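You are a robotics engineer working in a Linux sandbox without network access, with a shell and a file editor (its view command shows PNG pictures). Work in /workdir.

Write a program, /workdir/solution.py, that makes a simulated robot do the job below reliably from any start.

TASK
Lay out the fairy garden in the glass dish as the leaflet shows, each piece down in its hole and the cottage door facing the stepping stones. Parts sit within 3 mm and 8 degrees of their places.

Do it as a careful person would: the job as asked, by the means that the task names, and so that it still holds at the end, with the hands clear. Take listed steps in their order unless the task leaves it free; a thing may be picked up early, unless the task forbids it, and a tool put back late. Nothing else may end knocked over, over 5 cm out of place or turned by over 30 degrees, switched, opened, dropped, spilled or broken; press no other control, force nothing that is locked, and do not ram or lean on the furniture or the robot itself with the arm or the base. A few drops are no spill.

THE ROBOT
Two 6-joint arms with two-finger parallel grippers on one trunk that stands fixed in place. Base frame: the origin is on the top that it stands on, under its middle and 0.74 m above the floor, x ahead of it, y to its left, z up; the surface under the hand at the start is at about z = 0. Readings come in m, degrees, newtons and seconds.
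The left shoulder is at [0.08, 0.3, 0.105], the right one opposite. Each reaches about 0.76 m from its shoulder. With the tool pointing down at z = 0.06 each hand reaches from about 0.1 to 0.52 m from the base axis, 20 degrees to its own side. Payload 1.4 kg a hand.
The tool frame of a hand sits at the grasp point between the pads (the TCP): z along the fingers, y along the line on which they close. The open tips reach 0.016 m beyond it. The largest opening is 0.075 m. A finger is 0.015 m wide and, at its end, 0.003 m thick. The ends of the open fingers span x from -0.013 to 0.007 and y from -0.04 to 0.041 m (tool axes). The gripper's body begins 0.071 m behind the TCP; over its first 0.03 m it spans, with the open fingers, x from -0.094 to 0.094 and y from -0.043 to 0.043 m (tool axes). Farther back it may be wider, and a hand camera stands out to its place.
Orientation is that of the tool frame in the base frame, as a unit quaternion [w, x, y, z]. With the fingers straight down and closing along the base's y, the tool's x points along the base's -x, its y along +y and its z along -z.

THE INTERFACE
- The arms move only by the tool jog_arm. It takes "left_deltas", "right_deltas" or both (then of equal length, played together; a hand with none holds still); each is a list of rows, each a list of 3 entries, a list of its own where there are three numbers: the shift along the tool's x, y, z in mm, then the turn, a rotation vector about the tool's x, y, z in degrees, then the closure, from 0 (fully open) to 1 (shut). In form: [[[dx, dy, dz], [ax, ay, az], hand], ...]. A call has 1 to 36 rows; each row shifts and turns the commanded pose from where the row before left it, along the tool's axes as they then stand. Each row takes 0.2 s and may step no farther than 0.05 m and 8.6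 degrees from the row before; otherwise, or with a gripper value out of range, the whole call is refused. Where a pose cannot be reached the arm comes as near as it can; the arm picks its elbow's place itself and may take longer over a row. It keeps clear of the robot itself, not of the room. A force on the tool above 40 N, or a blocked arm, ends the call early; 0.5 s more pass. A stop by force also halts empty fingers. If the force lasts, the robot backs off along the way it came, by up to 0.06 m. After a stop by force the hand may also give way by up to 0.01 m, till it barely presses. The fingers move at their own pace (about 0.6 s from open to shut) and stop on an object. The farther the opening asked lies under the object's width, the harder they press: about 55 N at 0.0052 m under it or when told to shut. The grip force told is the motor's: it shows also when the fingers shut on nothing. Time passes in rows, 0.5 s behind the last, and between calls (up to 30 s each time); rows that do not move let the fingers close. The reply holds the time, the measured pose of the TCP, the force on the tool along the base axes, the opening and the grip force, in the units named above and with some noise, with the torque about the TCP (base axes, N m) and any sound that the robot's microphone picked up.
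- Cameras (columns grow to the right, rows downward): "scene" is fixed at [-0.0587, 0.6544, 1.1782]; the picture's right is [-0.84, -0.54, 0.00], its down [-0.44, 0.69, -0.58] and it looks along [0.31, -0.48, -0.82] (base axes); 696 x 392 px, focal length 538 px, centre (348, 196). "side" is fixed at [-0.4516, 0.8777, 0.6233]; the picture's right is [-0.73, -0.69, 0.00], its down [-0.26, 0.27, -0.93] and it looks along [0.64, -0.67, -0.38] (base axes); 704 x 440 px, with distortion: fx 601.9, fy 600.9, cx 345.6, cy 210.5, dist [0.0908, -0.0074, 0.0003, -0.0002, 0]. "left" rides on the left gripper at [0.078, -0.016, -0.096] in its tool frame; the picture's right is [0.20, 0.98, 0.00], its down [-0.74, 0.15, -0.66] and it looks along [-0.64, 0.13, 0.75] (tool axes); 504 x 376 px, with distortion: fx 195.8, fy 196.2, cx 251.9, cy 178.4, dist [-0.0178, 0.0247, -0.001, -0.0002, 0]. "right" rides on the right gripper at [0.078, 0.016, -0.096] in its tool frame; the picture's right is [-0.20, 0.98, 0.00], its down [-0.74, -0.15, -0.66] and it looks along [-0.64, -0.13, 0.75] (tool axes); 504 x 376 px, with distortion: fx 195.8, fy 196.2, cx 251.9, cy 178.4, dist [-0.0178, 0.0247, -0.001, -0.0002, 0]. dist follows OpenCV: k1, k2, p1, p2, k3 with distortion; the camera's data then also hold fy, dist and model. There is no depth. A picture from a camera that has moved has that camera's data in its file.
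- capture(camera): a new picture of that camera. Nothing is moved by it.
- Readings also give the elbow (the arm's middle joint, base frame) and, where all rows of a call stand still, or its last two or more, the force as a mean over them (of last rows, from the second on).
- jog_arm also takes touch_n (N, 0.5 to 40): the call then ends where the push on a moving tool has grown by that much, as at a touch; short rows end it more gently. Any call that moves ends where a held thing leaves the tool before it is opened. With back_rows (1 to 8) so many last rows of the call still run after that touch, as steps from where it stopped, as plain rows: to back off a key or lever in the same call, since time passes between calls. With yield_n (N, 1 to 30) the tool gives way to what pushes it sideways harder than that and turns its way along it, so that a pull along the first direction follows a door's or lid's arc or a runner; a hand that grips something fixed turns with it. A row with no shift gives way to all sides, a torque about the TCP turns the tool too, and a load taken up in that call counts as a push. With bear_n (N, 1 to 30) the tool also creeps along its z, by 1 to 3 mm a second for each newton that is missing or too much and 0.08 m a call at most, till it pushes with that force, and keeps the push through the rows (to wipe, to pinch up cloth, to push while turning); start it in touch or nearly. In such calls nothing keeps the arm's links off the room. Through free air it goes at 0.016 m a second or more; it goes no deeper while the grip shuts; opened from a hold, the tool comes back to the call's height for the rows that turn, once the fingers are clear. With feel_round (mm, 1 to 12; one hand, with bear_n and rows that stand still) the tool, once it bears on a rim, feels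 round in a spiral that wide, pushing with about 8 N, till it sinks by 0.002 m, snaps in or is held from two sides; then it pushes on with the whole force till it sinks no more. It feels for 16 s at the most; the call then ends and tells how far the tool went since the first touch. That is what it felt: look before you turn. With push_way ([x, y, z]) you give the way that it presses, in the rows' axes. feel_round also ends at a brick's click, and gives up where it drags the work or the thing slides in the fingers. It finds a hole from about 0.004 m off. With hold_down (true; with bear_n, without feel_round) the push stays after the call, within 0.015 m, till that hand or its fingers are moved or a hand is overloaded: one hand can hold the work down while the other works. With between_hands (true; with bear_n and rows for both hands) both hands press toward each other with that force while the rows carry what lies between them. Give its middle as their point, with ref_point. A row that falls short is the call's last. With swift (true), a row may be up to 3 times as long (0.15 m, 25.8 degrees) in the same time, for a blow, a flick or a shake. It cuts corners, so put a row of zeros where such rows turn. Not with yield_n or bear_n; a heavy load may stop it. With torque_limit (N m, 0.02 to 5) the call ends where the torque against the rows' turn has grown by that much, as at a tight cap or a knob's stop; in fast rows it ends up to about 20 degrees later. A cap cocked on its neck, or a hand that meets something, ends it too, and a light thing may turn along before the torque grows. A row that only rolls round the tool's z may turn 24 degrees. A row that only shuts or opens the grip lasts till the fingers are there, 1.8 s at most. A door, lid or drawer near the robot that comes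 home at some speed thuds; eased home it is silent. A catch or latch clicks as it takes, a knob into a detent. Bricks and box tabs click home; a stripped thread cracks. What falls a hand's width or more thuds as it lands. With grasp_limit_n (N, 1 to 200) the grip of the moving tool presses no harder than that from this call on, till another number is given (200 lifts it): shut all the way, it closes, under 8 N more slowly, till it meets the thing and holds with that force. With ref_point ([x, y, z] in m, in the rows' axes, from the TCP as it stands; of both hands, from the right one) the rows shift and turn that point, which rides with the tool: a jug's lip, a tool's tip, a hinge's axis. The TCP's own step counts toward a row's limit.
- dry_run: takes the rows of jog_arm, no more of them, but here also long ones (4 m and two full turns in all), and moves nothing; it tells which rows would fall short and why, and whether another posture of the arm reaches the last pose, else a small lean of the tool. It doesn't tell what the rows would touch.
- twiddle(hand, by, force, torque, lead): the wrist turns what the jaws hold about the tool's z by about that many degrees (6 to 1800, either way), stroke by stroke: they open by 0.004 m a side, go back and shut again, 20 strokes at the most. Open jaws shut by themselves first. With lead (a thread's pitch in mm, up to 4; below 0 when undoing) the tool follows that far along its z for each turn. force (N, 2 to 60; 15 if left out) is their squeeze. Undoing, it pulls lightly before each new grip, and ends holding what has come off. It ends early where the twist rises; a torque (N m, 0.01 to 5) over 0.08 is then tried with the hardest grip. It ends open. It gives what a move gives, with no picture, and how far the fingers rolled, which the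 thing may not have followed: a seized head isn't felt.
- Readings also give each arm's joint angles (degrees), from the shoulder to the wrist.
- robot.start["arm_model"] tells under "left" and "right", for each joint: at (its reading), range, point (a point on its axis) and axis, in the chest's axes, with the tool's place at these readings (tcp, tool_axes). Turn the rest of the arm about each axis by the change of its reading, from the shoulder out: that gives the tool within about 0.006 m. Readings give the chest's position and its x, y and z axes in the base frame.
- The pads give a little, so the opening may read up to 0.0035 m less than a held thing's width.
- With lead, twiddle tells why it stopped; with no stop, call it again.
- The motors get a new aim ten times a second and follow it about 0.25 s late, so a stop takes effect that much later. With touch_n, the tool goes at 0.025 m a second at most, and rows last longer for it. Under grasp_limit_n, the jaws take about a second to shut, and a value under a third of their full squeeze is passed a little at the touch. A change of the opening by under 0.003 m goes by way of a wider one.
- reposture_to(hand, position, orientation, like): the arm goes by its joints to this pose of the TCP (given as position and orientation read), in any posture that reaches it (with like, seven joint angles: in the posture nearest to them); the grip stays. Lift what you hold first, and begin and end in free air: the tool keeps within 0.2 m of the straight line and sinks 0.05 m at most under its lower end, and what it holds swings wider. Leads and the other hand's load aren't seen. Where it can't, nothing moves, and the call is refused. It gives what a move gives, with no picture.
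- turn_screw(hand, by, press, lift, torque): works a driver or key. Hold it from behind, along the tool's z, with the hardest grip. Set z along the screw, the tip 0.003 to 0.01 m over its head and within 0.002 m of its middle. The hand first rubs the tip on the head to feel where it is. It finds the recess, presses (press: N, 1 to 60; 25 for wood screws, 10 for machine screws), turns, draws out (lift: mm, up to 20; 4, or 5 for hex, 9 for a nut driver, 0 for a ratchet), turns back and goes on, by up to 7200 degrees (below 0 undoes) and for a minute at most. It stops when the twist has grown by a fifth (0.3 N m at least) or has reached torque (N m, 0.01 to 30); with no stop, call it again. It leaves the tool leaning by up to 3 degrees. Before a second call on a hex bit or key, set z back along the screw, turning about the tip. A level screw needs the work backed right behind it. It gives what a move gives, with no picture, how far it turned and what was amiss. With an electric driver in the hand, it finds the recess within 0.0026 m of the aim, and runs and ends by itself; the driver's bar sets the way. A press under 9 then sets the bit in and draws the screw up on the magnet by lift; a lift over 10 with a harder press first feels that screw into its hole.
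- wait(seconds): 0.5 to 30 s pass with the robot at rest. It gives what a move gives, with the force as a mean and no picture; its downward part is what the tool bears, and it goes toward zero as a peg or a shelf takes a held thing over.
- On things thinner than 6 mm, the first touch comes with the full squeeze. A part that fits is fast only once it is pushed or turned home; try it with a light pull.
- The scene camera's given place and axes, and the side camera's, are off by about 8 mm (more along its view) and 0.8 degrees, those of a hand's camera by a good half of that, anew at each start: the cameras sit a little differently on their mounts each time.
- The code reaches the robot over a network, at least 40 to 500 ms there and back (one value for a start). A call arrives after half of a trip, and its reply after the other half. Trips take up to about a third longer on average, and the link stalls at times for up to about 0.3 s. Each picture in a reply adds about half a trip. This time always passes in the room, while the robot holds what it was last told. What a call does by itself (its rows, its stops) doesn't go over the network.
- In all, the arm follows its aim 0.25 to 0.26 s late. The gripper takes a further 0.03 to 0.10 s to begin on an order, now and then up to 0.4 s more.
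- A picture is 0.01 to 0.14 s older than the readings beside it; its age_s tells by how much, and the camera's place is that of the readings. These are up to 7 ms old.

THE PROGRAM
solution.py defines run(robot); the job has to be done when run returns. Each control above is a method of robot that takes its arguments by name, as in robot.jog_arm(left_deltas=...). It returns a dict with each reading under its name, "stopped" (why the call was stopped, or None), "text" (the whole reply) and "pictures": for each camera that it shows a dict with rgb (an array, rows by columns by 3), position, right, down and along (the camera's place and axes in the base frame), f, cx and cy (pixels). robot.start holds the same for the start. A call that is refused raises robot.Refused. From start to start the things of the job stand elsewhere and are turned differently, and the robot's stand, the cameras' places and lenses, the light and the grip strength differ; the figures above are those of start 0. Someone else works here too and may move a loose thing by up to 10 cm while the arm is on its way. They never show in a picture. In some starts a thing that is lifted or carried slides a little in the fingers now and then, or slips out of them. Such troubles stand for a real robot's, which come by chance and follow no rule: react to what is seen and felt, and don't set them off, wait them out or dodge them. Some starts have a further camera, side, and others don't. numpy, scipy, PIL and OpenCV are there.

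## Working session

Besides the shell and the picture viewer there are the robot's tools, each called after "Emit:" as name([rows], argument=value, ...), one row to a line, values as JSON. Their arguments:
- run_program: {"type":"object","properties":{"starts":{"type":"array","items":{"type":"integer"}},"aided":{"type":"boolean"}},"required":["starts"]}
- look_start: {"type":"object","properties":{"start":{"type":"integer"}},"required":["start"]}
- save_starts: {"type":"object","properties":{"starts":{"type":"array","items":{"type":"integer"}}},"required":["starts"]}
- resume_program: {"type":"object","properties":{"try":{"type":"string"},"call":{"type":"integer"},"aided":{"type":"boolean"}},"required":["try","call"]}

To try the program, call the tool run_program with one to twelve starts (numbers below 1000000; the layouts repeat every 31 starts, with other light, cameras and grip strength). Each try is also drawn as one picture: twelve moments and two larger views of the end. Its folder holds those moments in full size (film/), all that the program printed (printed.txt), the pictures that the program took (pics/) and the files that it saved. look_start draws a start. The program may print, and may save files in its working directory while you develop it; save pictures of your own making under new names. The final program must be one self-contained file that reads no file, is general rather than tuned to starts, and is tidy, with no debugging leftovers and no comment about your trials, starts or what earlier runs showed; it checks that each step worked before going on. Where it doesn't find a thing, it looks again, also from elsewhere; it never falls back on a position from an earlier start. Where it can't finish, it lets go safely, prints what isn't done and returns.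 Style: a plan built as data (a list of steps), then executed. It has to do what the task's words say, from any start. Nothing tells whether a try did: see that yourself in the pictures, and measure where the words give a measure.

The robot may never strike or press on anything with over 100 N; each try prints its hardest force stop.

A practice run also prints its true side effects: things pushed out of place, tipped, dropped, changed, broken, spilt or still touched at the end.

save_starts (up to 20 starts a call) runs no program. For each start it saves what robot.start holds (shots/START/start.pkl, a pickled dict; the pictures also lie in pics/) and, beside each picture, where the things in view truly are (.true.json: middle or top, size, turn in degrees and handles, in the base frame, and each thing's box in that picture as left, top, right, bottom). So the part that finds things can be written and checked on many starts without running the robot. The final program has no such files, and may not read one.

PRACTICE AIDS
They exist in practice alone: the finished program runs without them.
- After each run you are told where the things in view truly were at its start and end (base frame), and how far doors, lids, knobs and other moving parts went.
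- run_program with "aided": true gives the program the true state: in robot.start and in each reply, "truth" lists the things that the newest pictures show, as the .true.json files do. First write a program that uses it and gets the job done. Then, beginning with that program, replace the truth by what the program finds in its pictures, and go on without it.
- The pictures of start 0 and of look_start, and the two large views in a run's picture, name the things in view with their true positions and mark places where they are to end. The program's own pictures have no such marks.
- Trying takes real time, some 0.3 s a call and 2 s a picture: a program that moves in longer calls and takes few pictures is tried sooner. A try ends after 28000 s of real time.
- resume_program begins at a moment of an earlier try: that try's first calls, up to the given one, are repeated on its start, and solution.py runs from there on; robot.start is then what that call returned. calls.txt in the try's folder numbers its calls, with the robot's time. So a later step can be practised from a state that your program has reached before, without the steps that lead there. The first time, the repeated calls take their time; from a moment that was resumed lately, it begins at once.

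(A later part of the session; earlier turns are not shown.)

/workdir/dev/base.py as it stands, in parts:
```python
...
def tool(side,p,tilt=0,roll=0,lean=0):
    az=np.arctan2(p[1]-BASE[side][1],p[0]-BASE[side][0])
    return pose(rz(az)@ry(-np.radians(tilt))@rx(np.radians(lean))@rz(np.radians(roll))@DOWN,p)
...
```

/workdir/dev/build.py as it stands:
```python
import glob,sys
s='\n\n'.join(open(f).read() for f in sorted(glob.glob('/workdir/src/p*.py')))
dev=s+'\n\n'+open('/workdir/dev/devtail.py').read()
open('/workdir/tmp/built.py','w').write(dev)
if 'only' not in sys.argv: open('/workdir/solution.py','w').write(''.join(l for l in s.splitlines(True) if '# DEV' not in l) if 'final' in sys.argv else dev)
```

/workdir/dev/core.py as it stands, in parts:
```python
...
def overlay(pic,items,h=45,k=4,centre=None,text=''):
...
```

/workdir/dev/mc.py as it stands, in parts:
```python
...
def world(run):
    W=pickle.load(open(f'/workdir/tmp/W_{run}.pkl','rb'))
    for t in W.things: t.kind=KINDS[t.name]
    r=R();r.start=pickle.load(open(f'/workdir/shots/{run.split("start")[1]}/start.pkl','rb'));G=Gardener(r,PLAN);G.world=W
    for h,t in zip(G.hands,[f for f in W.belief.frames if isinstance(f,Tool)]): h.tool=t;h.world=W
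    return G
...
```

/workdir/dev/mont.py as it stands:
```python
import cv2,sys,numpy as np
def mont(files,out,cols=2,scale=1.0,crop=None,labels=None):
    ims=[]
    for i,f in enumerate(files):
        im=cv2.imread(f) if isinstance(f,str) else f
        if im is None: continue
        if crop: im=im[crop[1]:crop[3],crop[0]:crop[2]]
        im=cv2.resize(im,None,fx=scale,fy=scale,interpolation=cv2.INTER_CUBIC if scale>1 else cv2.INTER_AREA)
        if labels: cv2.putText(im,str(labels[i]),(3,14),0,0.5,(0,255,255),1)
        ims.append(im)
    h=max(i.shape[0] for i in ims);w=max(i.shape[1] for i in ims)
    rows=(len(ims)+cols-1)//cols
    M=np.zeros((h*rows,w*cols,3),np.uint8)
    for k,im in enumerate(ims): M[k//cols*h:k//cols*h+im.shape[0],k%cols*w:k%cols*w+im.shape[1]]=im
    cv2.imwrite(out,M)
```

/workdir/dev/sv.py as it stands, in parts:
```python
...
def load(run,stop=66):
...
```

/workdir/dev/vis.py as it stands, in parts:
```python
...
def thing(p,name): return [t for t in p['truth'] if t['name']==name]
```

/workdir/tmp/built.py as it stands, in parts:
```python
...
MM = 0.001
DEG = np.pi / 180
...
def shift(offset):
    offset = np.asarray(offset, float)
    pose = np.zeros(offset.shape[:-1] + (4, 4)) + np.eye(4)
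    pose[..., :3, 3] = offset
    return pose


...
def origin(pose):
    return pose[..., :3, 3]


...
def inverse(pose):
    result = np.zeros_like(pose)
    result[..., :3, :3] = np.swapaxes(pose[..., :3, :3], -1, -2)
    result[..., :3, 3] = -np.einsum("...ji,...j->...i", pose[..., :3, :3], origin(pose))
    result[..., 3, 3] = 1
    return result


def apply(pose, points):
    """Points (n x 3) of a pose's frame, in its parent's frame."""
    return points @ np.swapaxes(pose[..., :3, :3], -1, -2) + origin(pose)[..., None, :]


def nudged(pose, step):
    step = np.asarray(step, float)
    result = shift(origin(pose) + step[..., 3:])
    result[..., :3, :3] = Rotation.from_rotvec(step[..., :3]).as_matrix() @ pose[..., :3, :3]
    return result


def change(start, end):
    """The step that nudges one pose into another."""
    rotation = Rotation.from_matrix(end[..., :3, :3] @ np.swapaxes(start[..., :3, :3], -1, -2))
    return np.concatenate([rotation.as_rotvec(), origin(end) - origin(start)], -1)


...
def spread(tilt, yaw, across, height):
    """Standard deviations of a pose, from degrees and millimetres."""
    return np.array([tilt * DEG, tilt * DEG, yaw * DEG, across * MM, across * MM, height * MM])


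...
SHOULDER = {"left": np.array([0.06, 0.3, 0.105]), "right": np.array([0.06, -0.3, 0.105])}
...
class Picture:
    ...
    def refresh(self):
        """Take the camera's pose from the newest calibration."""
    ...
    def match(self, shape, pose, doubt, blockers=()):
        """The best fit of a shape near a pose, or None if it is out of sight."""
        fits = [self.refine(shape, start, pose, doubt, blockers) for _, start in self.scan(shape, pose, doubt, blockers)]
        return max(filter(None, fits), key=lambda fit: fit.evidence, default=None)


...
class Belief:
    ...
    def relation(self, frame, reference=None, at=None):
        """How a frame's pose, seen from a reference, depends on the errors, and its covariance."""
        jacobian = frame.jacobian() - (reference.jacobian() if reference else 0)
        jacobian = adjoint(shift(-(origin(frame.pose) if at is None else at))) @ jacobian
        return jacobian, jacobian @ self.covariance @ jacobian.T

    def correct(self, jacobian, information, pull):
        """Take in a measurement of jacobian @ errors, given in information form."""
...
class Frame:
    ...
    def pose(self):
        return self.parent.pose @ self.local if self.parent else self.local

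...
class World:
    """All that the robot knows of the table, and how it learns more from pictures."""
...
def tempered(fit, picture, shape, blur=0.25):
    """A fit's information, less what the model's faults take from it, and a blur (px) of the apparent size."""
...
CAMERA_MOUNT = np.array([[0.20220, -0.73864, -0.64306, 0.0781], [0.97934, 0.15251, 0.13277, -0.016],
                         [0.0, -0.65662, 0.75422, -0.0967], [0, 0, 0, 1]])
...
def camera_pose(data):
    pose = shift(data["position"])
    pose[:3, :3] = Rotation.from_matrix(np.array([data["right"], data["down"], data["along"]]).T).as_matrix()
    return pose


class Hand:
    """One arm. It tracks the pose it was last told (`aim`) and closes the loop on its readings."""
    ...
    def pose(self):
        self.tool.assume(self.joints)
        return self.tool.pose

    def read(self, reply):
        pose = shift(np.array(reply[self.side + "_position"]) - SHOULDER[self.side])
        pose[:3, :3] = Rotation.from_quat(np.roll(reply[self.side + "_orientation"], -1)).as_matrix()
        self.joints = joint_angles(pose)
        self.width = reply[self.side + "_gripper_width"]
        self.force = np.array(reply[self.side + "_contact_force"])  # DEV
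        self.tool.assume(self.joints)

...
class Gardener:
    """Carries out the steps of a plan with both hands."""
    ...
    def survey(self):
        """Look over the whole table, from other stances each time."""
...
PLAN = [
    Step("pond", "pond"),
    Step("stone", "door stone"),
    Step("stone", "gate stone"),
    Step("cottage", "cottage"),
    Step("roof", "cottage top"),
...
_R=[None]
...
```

```bash
cd /workdir; cat src/p3*.py src/p4*.py
```

```text
# ----------------------------------------------------------------------------- pictures

DIRECTIONS = 8
Outline = namedtuple("Outline", "point pixel normal weight side")
Patches = namedtuple("Patches", "point weight paint")
Fit = namedtuple("Fit", "score evidence pose information pull shown")


class Picture:
    """One picture, with the means to compare a posed shape with it."""

    def __init__(self, data, camera, joints=None, fingers=None):
        self.rgb = np.ascontiguousarray(data["rgb"], np.uint8)
        self.size = np.array(self.rgb.shape[1::-1])
        self.focal = np.array([data["f"], data.get("fy", data["f"])])
        self.middle = np.array([data["cx"], data["cy"]])
        self.distortion = np.array(data.get("dist", np.zeros(5)), float)
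        self.camera, self.joints, self.fingers = camera, joints, fingers
        self.refresh()

    def refresh(self):
        """Take the camera's pose from the newest calibration."""
        self.blockers = [(ROBOT_STANDS, np.eye(4))]
        if self.joints is not None:
            self.camera.parent.assume(self.joints)
            self.blockers.append((self.fingers, self.camera.parent.pose))
        self.pose = self.camera.pose
        self.eye = origin(self.pose)

    def project(self, points):
        local = (points - self.eye) @ self.pose[:3, :3]
        depth = np.maximum(local[..., Z], 1e-4)
        x, y = np.clip(local[..., X] / depth, -2, 2), np.clip(local[..., Y] / depth, -2, 2)
        k1, k2, p1, p2, k3 = self.distortion
        r = x * x + y * y
        gain = 1 + r * (k1 + r * (k2 + r * k3))
        bent = [x * gain + 2 * p1 * x * y + p2 * (r + 2 * x * x), y * gain + p1 * (r + 2 * y * y) + 2 * p2 * x * y]
        return self.middle + self.focal * np.stack(bent, -1)

    def scale(self, point):
        """Pixels to a metre at a point."""
        return self.focal[0] / length(point - self.eye)

    def sees(self, points, blockers=()):
        pixels = self.project(points)
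        seen = ((pixels > 3) & (pixels < self.size - 4)).all(-1)
        for shape, pose in [*self.blockers, *blockers]:
            if not seen.any():
                break
            local = apply(inverse(pose), np.vstack([self.eye, points]))
            eye, local = local[0], local[1:]
            rays = unit(local - eye)
            for solid in shape.solids:
                towards = solid.centre - eye
                close = seen & (towards @ towards - (rays @ towards) ** 2 < solid.radius ** 2)
                if close.any():
                    seen[close] = ~solid.hides(eye, local[close])
        return seen

    @staticmethod
    def sample(image, pixels):
        pixels = pixels.astype(np.float32)
        if pixels.ndim == 2:
            return cv2.remap(image, pixels[None], None, cv2.INTER_LINEAR)[0]
        return cv2.remap(image, pixels, None, cv2.INTER_LINEAR)

    @cached_property
    def clear(self):
        """1 where the robot is not in the way."""
        mask = np.ones(self.rgb.shape[:2], np.uint8)
        for shape, pose in self.blockers:
            for solid in shape.solids:
                corners = apply(pose, solid.corners)
                ahead = corners[(corners - self.eye) @ self.pose[:3, Z] > 5 * MM]
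                if len(ahead):
                    cv2.fillConvexPoly(mask, cv2.convexHull(self.project(ahead).astype(np.int32)), 0)
        return cv2.erode(mask, np.ones((5, 5)))

    @cached_property
    def white(self):
        """The colour of the grey table in this picture."""
        table = grid(np.arange(0, 0.6, 0.01), np.arange(-0.7, 0.8, 0.01), [0])
        table = table[self.sees(table)]
        sources = [self.sample(self.rgb, self.project(table))] if len(table) else []
        for colours in sources + [self.rgb[::4, ::4].reshape(-1, 3)]:
            high, low = colours.max(1).astype(float), colours.min(1)
            grey = colours[(high > 80) & (low > 0.76 * high) & (high < 250)]
            if len(grey) > 150:
                blueness = grey[:, 2] / grey[:, 0]
                return np.median(grey[blueness >= np.median(blueness)], 0).astype(np.float32)
        return np.full(3, 150, np.float32)

    def paint_maps(self):
        """For each paint, how well each pixel agrees with it (0 to 100)."""
        hue, saturation, value = cv2.split(cv2.cvtColor(self.rgb / self.white, cv2.COLOR_RGB2HSV))
        hue[hue > 300] -= 360
        green = np.ascontiguousarray(self.rgb[..., 1])
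        contrast = green / (cv2.medianBlur(green, 61) + np.float32(1))
        maps = []
        for bands in PAINTS.values():
            agreement = np.float32(1)
            for channel, (a, b, c, d) in zip((hue, saturation, value, contrast), bands):
                agreement = np.minimum(agreement, np.minimum((channel - a) / (b - a), (d - channel) / (d - c)))
            maps.append((100 * np.maximum(agreement, 0)).astype(np.int8))
        return maps

    def paint(self, name):
        return self.responses[DIRECTIONS + PAINT_INDEX[name]].view(np.uint8)

    @cached_property
    def gradients(self):
        """The slopes of each colour along the rows and the columns, in 32nds of a level a pixel."""
        smooth = cv2.GaussianBlur(self.rgb.astype(np.float32), (0, 0), 0.6)
        return [cv2.Scharr(smooth, cv2.CV_32F, *order).astype(np.int16) for order in ((1, 0), (0, 1))]

    @cached_property
    def responses(self):
        """Maps (-100 to 100) of edges in each direction, followed by those of the paints."""
        gx, gy = (cv2.GaussianBlur(gradient / np.float32(32), (0, 0), 0.7) for gradient in self.gradients)
        xx, yy, xy = (np.einsum("ijk,ijk->ij", a, b) for a, b in ((gx, gx), (gy, gy), (gx, gy)))
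        gain = 100 / (xx + yy + 30)
        angles = np.arange(DIRECTIONS, dtype=np.float32) * 2 * np.pi / DIRECTIONS
        maps = [((xx - yy) * np.cos(angle) + 2 * xy * np.sin(angle)) * gain for angle in angles]
        maps = np.concatenate([np.array(maps, np.int8), self.paint_maps()])
        maps[:, [0, -1]] = maps[:, :, [0, -1]] = 0
        return maps

    def outline(self, shape, pose, blockers):
        """The edges of a shape that show, and their share of those that face the camera."""
        edges = shape.edges
        view = apply(inverse(pose), self.eye[None]) - edges.point
        first, second = (view * edges.face).sum(1) > 0, (view * edges.other_face).sum(1) > 0
        edges = subset(edges, np.where(edges.sharp, first | second, first ^ second))
        points = apply(pose, edges.point)
        pixels = self.project(points)
        along = (self.project(points + 0.1 * edges.along @ pose[:3, :3].T) - pixels) * 10
        outline = Outline(points, pixels, unit(along[:, ::-1] * (-1, 1)), length(along) * edges.trust, edges.side)
        seen = self.sees(points, [(shape, pose), *blockers])
        return subset(outline, seen), edges.trust[seen].sum() / max(edges.trust.sum(), 1e-9)

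    def patches(self, shape, pose, blockers):
        """The painted spots of a shape that show; small marks count for more than their area."""
        spots = shape.spots
        area = spots.area * (unit(apply(inverse(pose), self.eye[None]) - spots.point) * spots.face).sum(1)
        patches = subset(Patches(apply(pose, spots.point), area, spots.paint), area > 0.2 * spots.area)
        patches = subset(patches, self.sees(patches.point, [(shape, pose), *blockers]))
        weight = patches.weight / np.sqrt(np.bincount(patches.paint, patches.weight)[patches.paint])
        return patches._replace(weight=weight / max(weight.sum(), 1e-9))

    def lookup(self, channels, pixels):
        columns = np.clip(pixels[..., 0], 0, self.size[0] - 1)
        rows = np.clip(pixels[..., 1], 0, self.size[1] - 1)
        return self.responses.ravel().take((channels * self.size[1] + rows) * self.size[0] + columns)

    def nearest_edges(self, outline, reach):
        """How far along each normal the picture's edge lies, and how clear it is (0 to 1)."""
        steps = np.arange(-reach - 0.5, reach + 0.51, 0.5)
        probes = outline.pixel[:, None] + steps[:, None] * outline.normal[:, None]
        gx, gy = (cv2.remap(image, probes.astype(np.float32), None, cv2.INTER_CUBIC) / 32 for image in self.gradients)
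        across = gx * outline.normal[:, None, :1] + gy * outline.normal[:, None, 1:]
        strength = length(across) * (across.sum(-1) * outline.side[:, None] >= 0)
        clarity = (strength ** 2 / ((gx * gx + gy * gy).sum(-1) + 12)) ** 2
        before, here, after = strength[:, :-2], strength[:, 1:-1], strength[:, 2:]
        clarity = clarity[:, 1:-1] * ((here >= before) & (here > after))
        best = (clarity * np.sqrt(here) / (1 + 2 * (steps[1:-1] / reach) ** 2)).argmax(1)
        before, here, after, clarity = (v[np.arange(len(best)), best] for v in (before, here, after, clarity))
        between = np.clip(0.25 * (before - after) / np.minimum(before - 2 * here + after, -1e-6), -0.5, 0.5)
        return steps[best + 1] + between, clarity

    def scan(self, shape, pose, doubt, blockers):
        """Coarse search round a pose, as wide as its covariance: (merit, pose) pairs, best first."""
        outline, patches = self.outline(shape, pose, blockers)[0], self.patches(shape, pose, blockers)
        if len(outline.point) < 6 or len(patches.point) < 2:
            return []
        outline = subset(outline, np.searchsorted(np.cumsum(outline.weight), np.arange(0.5, 70) / 70 * outline.weight.sum()))
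        patches = subset(patches, np.searchsorted(np.cumsum(patches.weight), np.arange(0.5, 35) / 35))
        direction = np.arctan2(outline.normal[:, 1], outline.normal[:, 0]) * DIRECTIONS / np.pi
        channels = np.r_[direction.round().astype(int) % DIRECTIONS, patches.paint + DIRECTIONS].astype(np.int32)
        points = apply(inverse(pose), np.vstack([outline.point, patches.point]))
        values, vectors = np.linalg.eigh(doubt)
        root = vectors * np.sqrt(np.maximum(values, 0))

        # Split the doubt into what slides the shape across the picture and what deforms it.
        pixels = self.project(apply(pose, points))
        motion = (self.project(apply(nudged(pose, 0.01 * root.T), points)) - pixels) / 0.01
        slide = motion.mean(1)
        unslide = np.linalg.solve(slide.T @ slide + 0.3 * np.eye(2), slide.T)
        draws = np.random.default_rng(0).normal(size=(60, 6))
        draws -= draws @ slide @ unslide
        deformation = np.sqrt(np.square(np.tensordot(draws, motion, 1)).sum(-1).mean())
        draws = np.vstack([np.zeros(6), draws[:int(8 * deformation ** 2)]])
        reach = np.minimum(3 * length(slide.T) + 1, 70)
        stride = 1 if reach.max() < 7 else 2 if reach.max() < 30 else 3
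        slides = grid(*(np.arange(-(r // stride), r // stride + 1) * stride for r in reach)).astype(np.int32)
        cost = np.square(slides @ unslide).sum(1)
        slides, cost = slides[cost < 12], cost[cost < 12]
        found = []
        for draw, pixels in zip(draws, self.project(apply(nudged(pose, draws @ root.T), points))):
            merit = self.lookup(channels, pixels.round().astype(np.int32) + slides[:, None]).mean(1) / 100 - 0.004 * cost
            best = merit.argmax()
            found.append((merit[best], root @ (draw + slides[best] @ unslide)))
        found.sort(key=lambda pair: -pair[0])
        return [(merit, nudged(pose, step)) for merit, step in found[:3]]

    def refine(self, shape, start, pose, doubt, blockers, reaches=(4, 3, 2, 2, 1.5)):
        """Pull a shape from `start` onto the picture's edges, with (pose, doubt) as the prior."""
        step = change(pose, start)
        for reach in reaches:
            current = nudged(pose, step)
            outline, shown = self.outline(shape, current, blockers)
            if len(outline.point) < 6:
                return None
            offset, clarity = self.nearest_edges(outline, reach)
            moved = self.project(outline.point + 1e-5 * np.eye(3)[:, None]) - outline.pixel
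            slope = (moved * outline.normal).sum(-1).T / 1e-5
            jacobian = np.c_[np.cross(outline.point - origin(current), slope), slope]
            target = offset + jacobian @ step
            for _ in range(3):
                weight = 2 * outline.weight * clarity / (1 + (offset / (0.3 * reach)) ** 2) ** 1.5
                information, pull = (jacobian.T * weight) @ jacobian, (jacobian.T * weight) @ target
                step = doubt @ np.linalg.solve(np.eye(6) + information @ doubt, pull)
                offset = target - jacobian @ step
        current = nudged(pose, step)
        edges = np.average(clarity * np.exp(-0.5 * (offset / 0.7) ** 2), weights=outline.weight + 1e-9)
        score = edges * self.painted(shape, current, blockers)
        extent = (outline.weight / self.scale(outline.point)).sum() / shape.radius
        return Fit(score, score * extent ** 0.75, current, information, pull, shown)

    def painted(self, shape, pose, blockers):
        """How well the picture's colours agree with those of a posed shape (0 to 1)."""
        patches = self.patches(shape, pose, blockers)
        pixels = self.project(patches.point).round().astype(int)
        return self.lookup(patches.paint + DIRECTIONS, pixels) @ patches.weight / 100

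    def match(self, shape, pose, doubt, blockers=()):
        """The best fit of a shape near a pose, or None if it is out of sight."""
        fits = [self.refine(shape, start, pose, doubt, blockers) for _, start in self.scan(shape, pose, doubt, blockers)]
        return max(filter(None, fits), key=lambda fit: fit.evidence, default=None)
# ---------------------------------------------------------------------------- estimation

class Belief:
    """An extended Kalman filter over the errors of all frames."""

    def __init__(self):
        self.frames = []
        self.covariance = np.zeros((0, 0))

    def add(self, frame, deviations):
        self.frames.append(frame)
        self.covariance = block_diag(self.covariance, np.diag(np.square(deviations)))
        return slice(len(self.covariance) - len(deviations), len(self.covariance))

    def relation(self, frame, reference=None, at=None):
        """How a frame's pose, seen from a reference, depends on the errors, and its covariance."""
        jacobian = frame.jacobian() - (reference.jacobian() if reference else 0)
        jacobian = adjoint(shift(-(origin(frame.pose) if at is None else at))) @ jacobian
        return jacobian, jacobian @ self.covariance @ jacobian.T

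    def correct(self, jacobian, information, pull):
        """Take in a measurement of jacobian @ errors, given in information form."""
        cross = self.covariance @ jacobian.T
        gain = cross @ np.linalg.inv(np.eye(len(pull)) + information @ jacobian @ cross)
        self.covariance -= gain @ information @ cross.T
        self.covariance = (self.covariance + self.covariance.T) / 2
        errors = gain @ pull
        for frame in self.frames:
            frame.absorb(errors[frame.slots])


class Frame:
    """An uncertain pose within a parent frame, or on the table if it has none."""

    def __init__(self, belief, parent, local, deviations):
        self.belief, self.parent, self.local = belief, parent, local
        self.slots = belief.add(self, deviations)

    @property
    def pose(self):
        return self.parent.pose @ self.local if self.parent else self.local

    def absorb(self, step):
        self.local = nudged(self.local, step)

    def twists(self):
        place = shift(origin(self.local))
        return adjoint(self.parent.pose @ place if self.parent else place)

    def jacobian(self):
        jacobian = self.parent.jacobian() if self.parent else np.zeros((6, len(self.belief.covariance)))
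        jacobian[:, self.slots] = self.twists()
        return jacobian

    def loosen(self, deviations, keep=1.0):
        """Add doubt; with keep=0, forget all that was known of this frame's errors."""
        covariance = self.belief.covariance
        covariance[self.slots] *= keep
        covariance[:, self.slots] *= keep
        covariance[self.slots, self.slots] += np.diag(np.square(deviations))


class Scale:
    """By what part a thing looks larger than its model; one picture can't tell that from its being nearer."""

    def __init__(self, belief, deviation):
        self.excess, self.slots = 0.0, belief.add(self, [deviation])

    def absorb(self, step):
        self.excess += step[0]


class Linkage(Frame):
    """An arm's joints, whose errors are an offset and a sag under weight for each."""

    def __init__(self, belief, base):
        self.errors = np.r_[np.zeros(6), 0, 0.08, 0.12, 0.3, 0.6, 0.15] * DEG
        offsets, sags = (0.7, 0.8, 0.8, 2.5, 2.5, 2.5), (0, 0.05, 0.1, 0.3, 0.3, 0.2)
        super().__init__(belief, base, np.eye(4), np.r_[offsets, sags] * DEG)
        self.assume(np.zeros(6))

    def bias(self, joints):
        return self.errors[:6] + self.errors[6:] * gravity_torques(joints)

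    def assume(self, joints):
        self.joints, self.torques = joints, gravity_torques(joints)
        self.absorb(0)

    def absorb(self, step):
        self.errors += step
        *self.links, self.local = link_poses(self.joints + self.errors[:6] + self.errors[6:] * self.torques)

    def twists(self):
        base = self.parent.pose
        axes = np.array([adjoint(base @ link)[:, axis] for link, axis in zip(self.links, JOINT_AXES)]).T
        return np.c_[axes, axes * self.torques]


class Tool(Frame):
    """Where a hand truly is. Its own error is the play that the arm's model leaves over."""

    PLAY = spread(0.15, 0.17, 0.65, 0.5)

    def __init__(self, belief, side):
        self.base = Frame(belief, None, shift(SHOULDER[side]), spread(0.8, 0.4, 8, 4))
        self.linkage = Linkage(belief, self.base)
        palm = Frame(belief, self.linkage, shift((0.9 * MM, 0, -2.7 * MM)), spread(0.15, 0.15, 0.5, 0.8))
        super().__init__(belief, palm, np.eye(4), self.PLAY)

    def assume(self, joints):
        """Set the joint readings. The farther they moved, the less is known of the play."""
        moved = abs(joints - self.linkage.joints).max()
        if moved > 0:
            keep = 0.8 * np.exp(-moved / (25 * DEG)) if moved > 0.12 * DEG else 1
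            self.local = nudged(np.eye(4), keep * change(np.eye(4), self.local))
            self.loosen(self.PLAY * np.sqrt(1 - keep ** 2), keep)
            self.linkage.assume(joints)

    def age(self):
        """Trust the calibration a little less, so that new pictures count for more than old ones."""
        self.base.loosen(spread(0.05, 0.02, 0.2, 0.3))

    def pose_at(self, joints):
        return self.base.pose @ link_poses(joints + self.linkage.bias(joints))[-1] @ self.parent.local @ self.local

    def joints_for(self, pose):
        """The joint readings at which the hand truly has this pose."""
        true = joint_angles(inverse(self.base.pose) @ pose @ inverse(self.parent.local @ self.local))
        return true - self.linkage.bias(true - self.linkage.errors[:6])
```

```bash
cd /workdir/dev; python build.py only; cat core.py | head -20; cat ov.py; cat > fake.py <<'E'
# a robot that serves the pictures of an unaided try (survey only is exact)
from core import *
import json,glob,core
from PIL import Image
def pic(run,n,cam):
    f=f'/workdir/runs/{run}/pics/{n:03d}_{cam}'
    return dict(json.load(open(f+'.json')),rgb=np.array(Image.open(f+'.png').convert('RGB')))
class Fake:
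    class Refused(Exception): pass
    def __init__(s,run):
        s.run=run;s.n=0
        s.files=sorted((int(f.split('/')[-1].split('_')[0]),f.split('_')[-1][:-5]) for f in glob.glob(f'/workdir/runs/{run}/pics/*.json'))
        s.pose={}
        P={c:pic(run,0,c) for n,c in s.files if n==0};s.files=[f for f in s.files if f[0]]
        for side,m in(('left',1),('right',-1)):
            s.pose[side]=camera_pose(P[side])@inverse(np.diag([1,m,1,1])@CAMERA_MOUNT@np.diag([m,1,1,1]))
        s.start=dict(s.reply(),pictures=P)
    def reply(s):
        r=dict(stopped=None,text='')
        for k,p in s.pose.items(): r.update({k+'_position':origin(p),k+'_orientation':np.roll(Rotation.from_matrix(p[:3,:3]).as_quat(),1),k+'_gripper_width':.075,k+'_contact_force':[0,0,0]})
        return r
    def jog_arm(s,**k):
        for side in s.pose:
            for d,a,g in k.get(side+'_deltas',()): s.pose[side]=s.pose[side]@nudged(np.eye(4),np.r_[np.array(a)*DEG,np.array(d)*MM])
        return s.reply()
    def dry_run(s,**k): return s.reply()
    def capture(s,camera):
        s.n,c=s.files.pop(0);assert c==camera
        return dict(pictures={c:pic(s.run,s.n,c)})
E
cat > _t.py <<'E'
from fake import *
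np.set_printoptions(precision=2,suppress=True)
R=Fake('046_start1029');core._R[0]=R
G=Gardener(R,PLAN)
def sf(self,picture):
    picture.refresh()
    J,doubt=self.world.belief.relation(self.tool,self.camera)
    fit=picture.match(picture.fingers,self.tool.pose,doubt)
    wide=picture.match(picture.fingers,self.tool.pose,doubt+np.diag(spread(.5,.5,5,5)**2))
    if fit and fit.score>0.45: self.world.belief.correct(J,*tempered(fit,picture,picture.fingers))
    print(R.n,self.side,fit and round(fit.score,2),change(self.mount,self.camera.local)/spread(1,1,1,1),'wide',round(wide.score,2),change(self.mount,inverse(wide.pose)@picture.pose)/spread(1,1,1,1))
Hand.see_fingers=sf
G.survey()
for h in G.hands: print(h.side,change(h.mount,h.camera.local)/spread(1,1,1,1),h.tool.linkage.errors/DEG,change(shift(SHOULDER[h.side]),h.tool.base.local)/spread(1,1,1,1),origin(h.tool.parent.local)/MM)
for t in G.world.things: print(t.name,t.known,(t.centre*1000).round())
E
time python _t.py
```

```text
import sys,pickle,time;sys.path.insert(0,'/workdir/dev')
log=lambda *a:None
import glob
for f in [g.split('/')[-1][:-3] for g in sorted(glob.glob('/workdir/src/p*.py'))]: exec(compile(open(f'/workdir/src/{f}.py').read(),f'/workdir/src/{f}.py','exec'))
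from mont import mont
np.set_printoptions(precision=2,suppress=True,linewidth=170)
def camT(p):
    u,_,v=np.linalg.svd(np.array([p['right'],p['down'],p['along']]).T);T=shift(p['position']);T[:3,:3]=u@v;return T
def mount(h):
    R=np.array([[0.2022,-0.73864,-0.64306],[0.97934,0.15254,0.13272],[0,-0.65661,0.75423]]);T=shift([.0781,-.016,-.0967]);u,_,v=np.linalg.svd(R);T[:3,:3]=u@v
    return T if h=='left' else np.diag([1,-1,1,1.])@T@np.diag([-1,1,1,1.])
def overlay(pic,items,h=45,k=4,centre=None,text=''):
    c=pic.project(apply(items[0][1],items[0][0].centre[None]) if centre is None else centre[None])[0].round()
    im=cv2.resize(cv2.getRectSubPix(pic.rgb,(2*h+1,2*h+1),tuple(c))[...,::-1],None,fx=k,fy=k,interpolation=cv2.INTER_CUBIC)
    for it in items:
        for u in pic.outline(it[0],it[1],it[2] if len(it)>2 else [])[0].pixel:
            v=((u-c+h+.5)*k).astype(int)
            if (v>=0).all() and (v<len(im)).all(): im[v[1],v[0]]=(255,255,0);im[v[1]-1,v[0]]=(255,0,255)
    if pic.joints is not None: im=im[::-1,::-1].copy()
    cv2.putText(im,text,(3,12),0,.42,(0,255,255),1);return im
# ov.py RUN call... : the belief drawn on the captures at these calls
from at import *
run=sys.argv[1];want=[int(a) for a in sys.argv[2:]];o=[]
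caps={i:(k['camera'],r) for i,(n,k,r) in enumerate(tape(run)) if n=='capture' and any(0<=i-w<12 for w in want)}
for w in want:
    i=min(c for c in caps if c>=w);side,r=caps[i];G=at(run,i);h=[h for h in G.hands if h.side==side][0]
    p=Picture(r['pictures'][side],h.camera,h.joints,fingers_shape(round(h.width/MM)))
    items=[(p.fingers,h.tool.pose)]+[(t.shape,t.pose,G.world.blockers(p,t,t.pose)) for t in G.world.things if t.known and t.name!='leaflet' and length(t.centre-origin(h.pose))<.2]
    o.append(overlay(p,items,h=60,k=4,centre=apply(h.pose,PAD[None])[0],text=str(i)))
cv2.imwrite('/workdir/tmp/v.png',np.hstack(o))Traceback (most recent call last):
  File "/workdir/dev/_t.py", line 3, in <module>
    R=Fake('046_start1029');core._R[0]=R
                            ^^^^^^^
AttributeError: module 'core' has no attribute '_R'

real	0m1.042s
user	0m0.706s
sys	0m0.138s
```

```bash
cd /workdir/dev; sed -i 's/;core._R\[0\]=R//' _t.py; time python _t.py
```

```text
6 left 0.67 [ 0.19  0.08 -0.1   5.46 -5.43  1.72] wide 0.71 [ 0.24  0.03 -0.2   4.74 -5.71  3.01]
9 left 0.88 [ 0.22 -0.02 -0.1   8.96 -4.7  -3.75] wide 0.89 [ 0.36 -0.08 -0.08  9.3  -4.39 -3.85]
11 left 0.9 [ 0.15  0.1  -0.15  8.84 -4.88 -4.06] wide 0.91 [ 0.12  0.22 -0.18  8.77 -4.99 -4.4 ]
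14 left 0.87 [ 0.16  0.12 -0.15  8.86 -4.87 -4.16] wide 0.91 [ 0.18  0.16 -0.14  8.91 -4.81 -4.42]
16 left 0.9 [ 0.16  0.12 -0.15  8.88 -4.86 -4.19] wide 0.9 [ 0.17  0.15 -0.13  8.94 -4.79 -4.34]
19 left 0.9 [ 0.16  0.14 -0.15  8.87 -4.87 -4.23] wide 0.9 [ 0.15  0.19 -0.18  8.83 -4.94 -4.38]
21 left 0.88 [ 0.14  0.14 -0.17  8.87 -4.93 -4.25] wide 0.88 [ 0.07  0.13 -0.31  8.92 -5.32 -4.4 ]
24 left 0.85 [ 0.13  0.14 -0.19  8.86 -4.98 -4.25] wide 0.85 [ 0.07  0.19 -0.32  8.78 -5.35 -4.3 ]
26 left 0.88 [ 0.13  0.16 -0.19  8.84 -4.99 -4.26] wide 0.88 [ 0.14  0.25 -0.21  8.73 -5.01 -4.24]
29 left 0.84 [ 0.13  0.16 -0.19  8.85 -4.97 -4.26] wide 0.85 [ 0.14  0.16 -0.13  8.95 -4.85 -4.25]
31 left 0.85 [ 0.13  0.16 -0.19  8.85 -5.   -4.25] wide 0.85 [ 0.05  0.15 -0.27  8.83 -5.27 -4.2 ]
34 left 0.88 [ 0.13  0.17 -0.2   8.84 -5.01 -4.26] wide 0.88 [ 0.12  0.27 -0.24  8.69 -5.11 -4.37]
36 left 0.79 [ 0.12  0.17 -0.2   8.83 -5.01 -4.27] wide 0.79 [ 0.11  0.27 -0.22  8.7  -5.09 -4.26]
39 left 0.86 [ 0.13  0.17 -0.19  8.85 -4.98 -4.28] wide 0.85 [ 0.2   0.2  -0.04  9.02 -4.62 -4.48]
41 left 0.86 [ 0.13  0.18 -0.19  8.85 -5.   -4.28] wide 0.86 [ 0.09  0.2  -0.27  8.83 -5.21 -4.32]
45 right 0.86 [-0.22 -0.09 -0.15 -6.88  1.57  5.43] wide 0.86 [-0.36 -0.1  -0.34 -6.83  1.06  5.5 ]
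48 right 0.87 [-0.33 -0.1  -0.29 -6.83  1.16  5.5 ] wide 0.87 [-0.47 -0.13 -0.49 -6.72  0.64  5.51]
50 right 0.86 [-0.33 -0.1  -0.27 -6.86  1.22  5.53] wide 0.86 [-0.31 -0.07 -0.2  -6.96  1.4   5.56]
53 right 0.87 [-0.36 -0.1  -0.32 -6.85  1.07  5.54] wide 0.87 [-0.49 -0.1  -0.51 -6.79  0.57  5.58]
55 right 0.87 [-0.36 -0.09 -0.32 -6.86  1.09  5.56] wide 0.87 [-0.33 -0.08 -0.28 -6.91  1.22  5.62]
58 right 0.86 [-0.36 -0.09 -0.32 -6.86  1.08  5.55] wide 0.86 [-0.41 -0.09 -0.32 -6.87  1.05  5.49]
60 right 0.88 [-0.37 -0.09 -0.33 -6.86  1.05  5.56] wide 0.88 [-0.41 -0.1  -0.44 -6.82  0.81  5.56]
63 right 0.91 [-0.38 -0.09 -0.34 -6.86  1.02  5.55] wide 0.91 [-0.43 -0.08 -0.43 -6.85  0.79  5.55]
65 right 0.85 [-0.38 -0.09 -0.35 -6.85  1.    5.57] wide 0.85 [-0.38 -0.12 -0.42 -6.82  0.88  5.69]
68 right 0.84 [-0.38 -0.1  -0.36 -6.84  0.98  5.57] wide 0.84 [-0.42 -0.14 -0.43 -6.77  0.81  5.62]
70 right 0.85 [-0.39 -0.1  -0.37 -6.84  0.97  5.57] wide 0.85 [-0.42 -0.08 -0.43 -6.83  0.81  5.55]
73 right 0.92 [-0.39 -0.1  -0.37 -6.84  0.95  5.57] wide 0.92 [-0.42 -0.09 -0.46 -6.83  0.76  5.52]
75 right 0.82 [-0.39 -0.1  -0.38 -6.84  0.94  5.57] wide 0.82 [-0.42 -0.16 -0.44 -6.75  0.78  5.62]
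78 right 0.82 [-0.4  -0.11 -0.39 -6.83  0.91  5.57] wide 0.83 [-0.51 -0.18 -0.57 -6.64  0.43  5.57]
80 right 0.89 [-0.4  -0.11 -0.39 -6.82  0.91  5.57] wide 0.89 [-0.41 -0.13 -0.43 -6.8   0.81  5.64]
left [ 0.15  0.22 -0.17  8.88 -4.94 -4.4 ] [-0.54 -0.52 -1.27  1.43 -2.89  6.32  0.    0.09 -0.01  0.37  0.39  0.14] [-0.5  -0.8  -0.17 -4.42 -4.69 -1.92] [ 4.41 -1.13 -3.04]
right [-0.38 -0.12 -0.38 -6.82  0.95  5.59] [0.59 0.24 0.29 2.99 1.77 0.63 0.   0.04 0.14 0.34 0.78 0.14] [ 0.03 -0.57  0.19 10.84  4.12 -0.22] [ 0.42 -0.34 -2.86]
dish True [300. 103.  25.]
holder True [ 394. -195.   10.]
leaflet True [597. 108. 132.]
leaflet True [ 590. -765.  132.]
pond True [264. 373.   8.]
roof True [ 207. -319.   21.]
fern True [311. 483.  40.]
fern True [508. 414.  40.]
moss True [169. 388.  18.]
red toadstool True [ 106. -173.   23.]
red toadstool True [ 265. -294.   23.]
yellow toadstool True [ 314. -377.   23.]
cottage True [150.  65.  21.]
chimney True [437.   9.  10.]
stone True [360. 290.   8.]
stone True [426. 376.   7.]
fence True [ 395. -245.   30.]
fence True [ 395. -281.   30.]
real	0m47.362s
user	0m45.954s
sys	0m0.371s
```

```bash
cd /workdir/dev; cat > _t.py <<'E'
from fake import *
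np.set_printoptions(precision=1,suppress=True)
R=Fake('046_start1029')
G=Gardener(R,PLAN);h=G.hands[0];pics=[]
st=World.study
def study(w,pictures,thing):
    pics[:]=pictures
    r=st(w,pictures,thing)
    print(thing.name,round(r,2),'mount',change(h.mount,h.camera.local)/spread(1,1,1,1),'j',h.tool.linkage.errors[:6]/DEG,'palm',change(np.eye(4),h.tool.parent.local)/spread(1,1,1,1));return r
World.study=study
G.survey()
o=[]
for p in [p for p in pics if p.camera is h.camera][:3]:
    p.refresh();o.append(overlay(p,[(p.fingers,h.tool.pose)],h=130,k=2,centre=apply(h.tool.pose,np.array([[0,0,-.02]]))[0]))
cv2.imwrite('/workdir/tmp/v1029.png',np.hstack(o))
E
time python _t.py
```

```text
dish 0.84 mount [ 0.1  0.2 -0.2  8.8 -5.  -4.3] j [-0.7 -0.5 -0.9  0.6 -3.   6.1] palm [ 0.   0.1  0.   1.6 -0.2 -2.9]
holder 0.85 mount [ 0.1  0.2 -0.2  8.8 -5.  -4.3] j [-0.9 -0.6 -0.9  0.6 -3.   6.1] palm [ 0.1  0.1  0.   1.7 -0.2 -2.9]
leaflet 0.66 mount [ 0.1  0.2 -0.2  8.8 -5.  -4.3] j [-0.9 -0.6 -0.9  0.6 -3.   6.1] palm [ 0.   0.1  0.   1.7 -0.2 -2.9]
leaflet 0.64 mount [ 0.1  0.2 -0.2  8.8 -5.  -4.3] j [-0.8 -0.6 -0.9  0.6 -3.   6.1] palm [ 0.   0.1  0.   1.7 -0.2 -2.9]
pond 0.86 mount [ 0.1  0.2 -0.2  8.8 -5.  -4.4] j [-0.8 -1.1 -0.6  1.  -3.   6.2] palm [ 0.1  0.3  0.1  2.6 -0.7 -2.8]
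roof 0.71 mount [ 0.1  0.2 -0.2  8.8 -5.  -4.4] j [-0.8 -1.1 -0.6  1.  -2.9  6.2] palm [ 0.1  0.2  0.1  2.8 -0.6 -2.8]
fern 0.75 mount [ 0.1  0.2 -0.2  8.8 -4.9 -4.4] j [-0.6 -1.  -1.1  1.6 -2.9  6.4] palm [ 0.1  0.3  0.1  3.3 -0.9 -3. ]
fern 0.74 mount [ 0.1  0.2 -0.2  8.8 -4.9 -4.4] j [-0.6 -0.9 -1.1  1.5 -2.9  6.3] palm [ 0.1  0.3  0.1  3.4 -0.9 -3. ]
moss 0.81 mount [ 0.1  0.2 -0.2  8.8 -4.9 -4.4] j [-0.6 -0.9 -1.1  1.5 -2.9  6.3] palm [ 0.1  0.3  0.1  3.5 -1.  -3. ]
red toadstool 0.74 mount [ 0.1  0.2 -0.2  8.8 -4.9 -4.4] j [-0.6 -0.8 -1.1  1.4 -2.9  6.4] palm [ 0.1  0.3  0.1  3.8 -1.  -3. ]
red toadstool 0.84 mount [ 0.1  0.2 -0.2  8.9 -4.9 -4.4] j [-0.6 -0.7 -1.1  1.5 -2.9  6.4] palm [ 0.1  0.3  0.1  3.9 -1.  -3. ]
yellow toadstool 0.7 mount [ 0.1  0.2 -0.2  8.9 -4.9 -4.4] j [-0.6 -0.7 -1.1  1.5 -2.9  6.4] palm [ 0.1  0.3  0.1  3.9 -1.  -3. ]
cottage 0.96 mount [ 0.1  0.2 -0.2  8.9 -4.9 -4.4] j [-0.6 -0.6 -1.1  1.4 -2.9  6.3] palm [ 0.1  0.3  0.1  4.1 -1.2 -3. ]
chimney 0.78 mount [ 0.1  0.2 -0.2  8.9 -4.9 -4.4] j [-0.6 -0.7 -1.1  1.4 -2.9  6.3] palm [ 0.1  0.2  0.1  4.1 -1.3 -3. ]
stone 0.88 mount [ 0.1  0.2 -0.2  8.9 -4.9 -4.4] j [-0.6 -0.6 -1.2  1.4 -2.9  6.3] palm [ 0.1  0.2  0.1  4.3 -1.2 -3. ]
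stone 0.85 mount [ 0.1  0.2 -0.2  8.9 -4.9 -4.4] j [-0.6 -0.6 -1.3  1.5 -2.9  6.3] palm [ 0.1  0.2  0.1  4.4 -1.1 -3. ]
fence 0.53 mount [ 0.1  0.2 -0.2  8.9 -4.9 -4.4] j [-0.6 -0.5 -1.3  1.5 -2.9  6.3] palm [ 0.1  0.2  0.1  4.4 -1.1 -3. ]
fence 0.74 mount [ 0.1  0.2 -0.2  8.9 -4.9 -4.4] j [-0.5 -0.5 -1.3  1.4 -2.9  6.3] palm [ 0.1  0.2  0.1  4.4 -1.1 -3. ]
real	0m39.182s
user	0m38.886s
sys	0m0.288s
```

View /workdir/tmp/v1029.png

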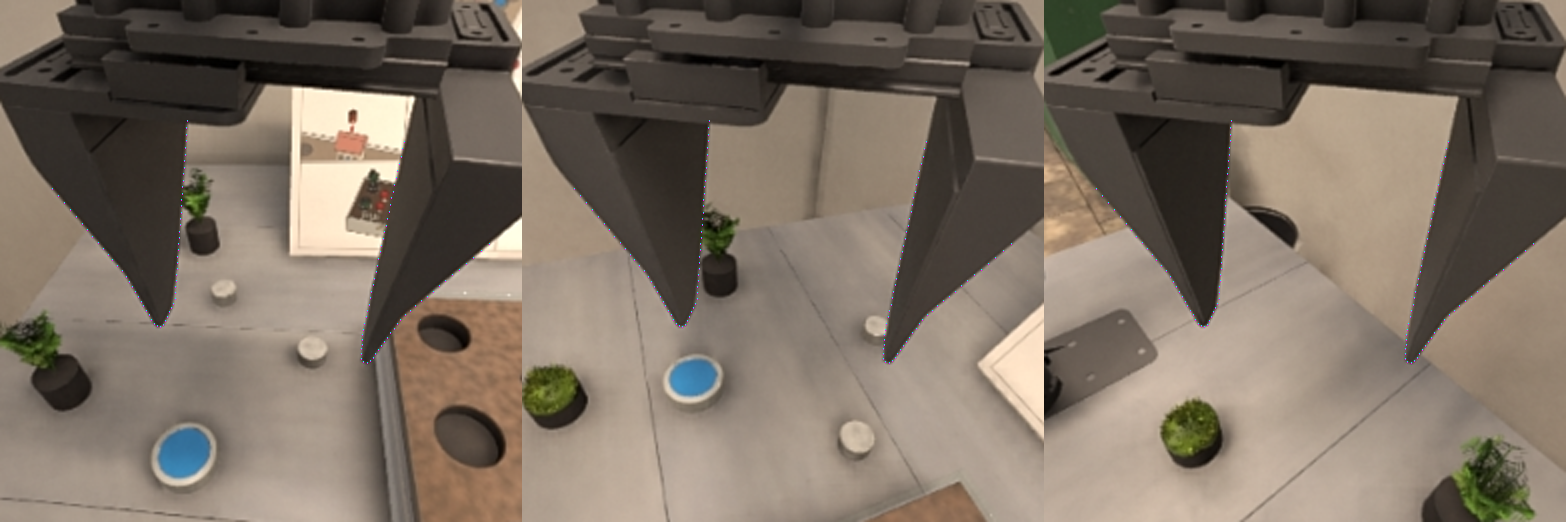

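Emit:
save_starts(starts=[1029,1028,1023])

```text
shots/1029: start.pkl, pics/000_scene.true.json, pics/000_right.true.json, pics/000_left.true.json, pics/000_side.true.json
shots/1028: start.pkl, pics/000_scene.true.json, pics/000_right.true.json, pics/000_left.true.json, pics/000_side.true.json
shots/1023: start.pkl, pics/000_scene.true.json, pics/000_right.true.json, pics/000_left.true.json, pics/000_side.true.json
```

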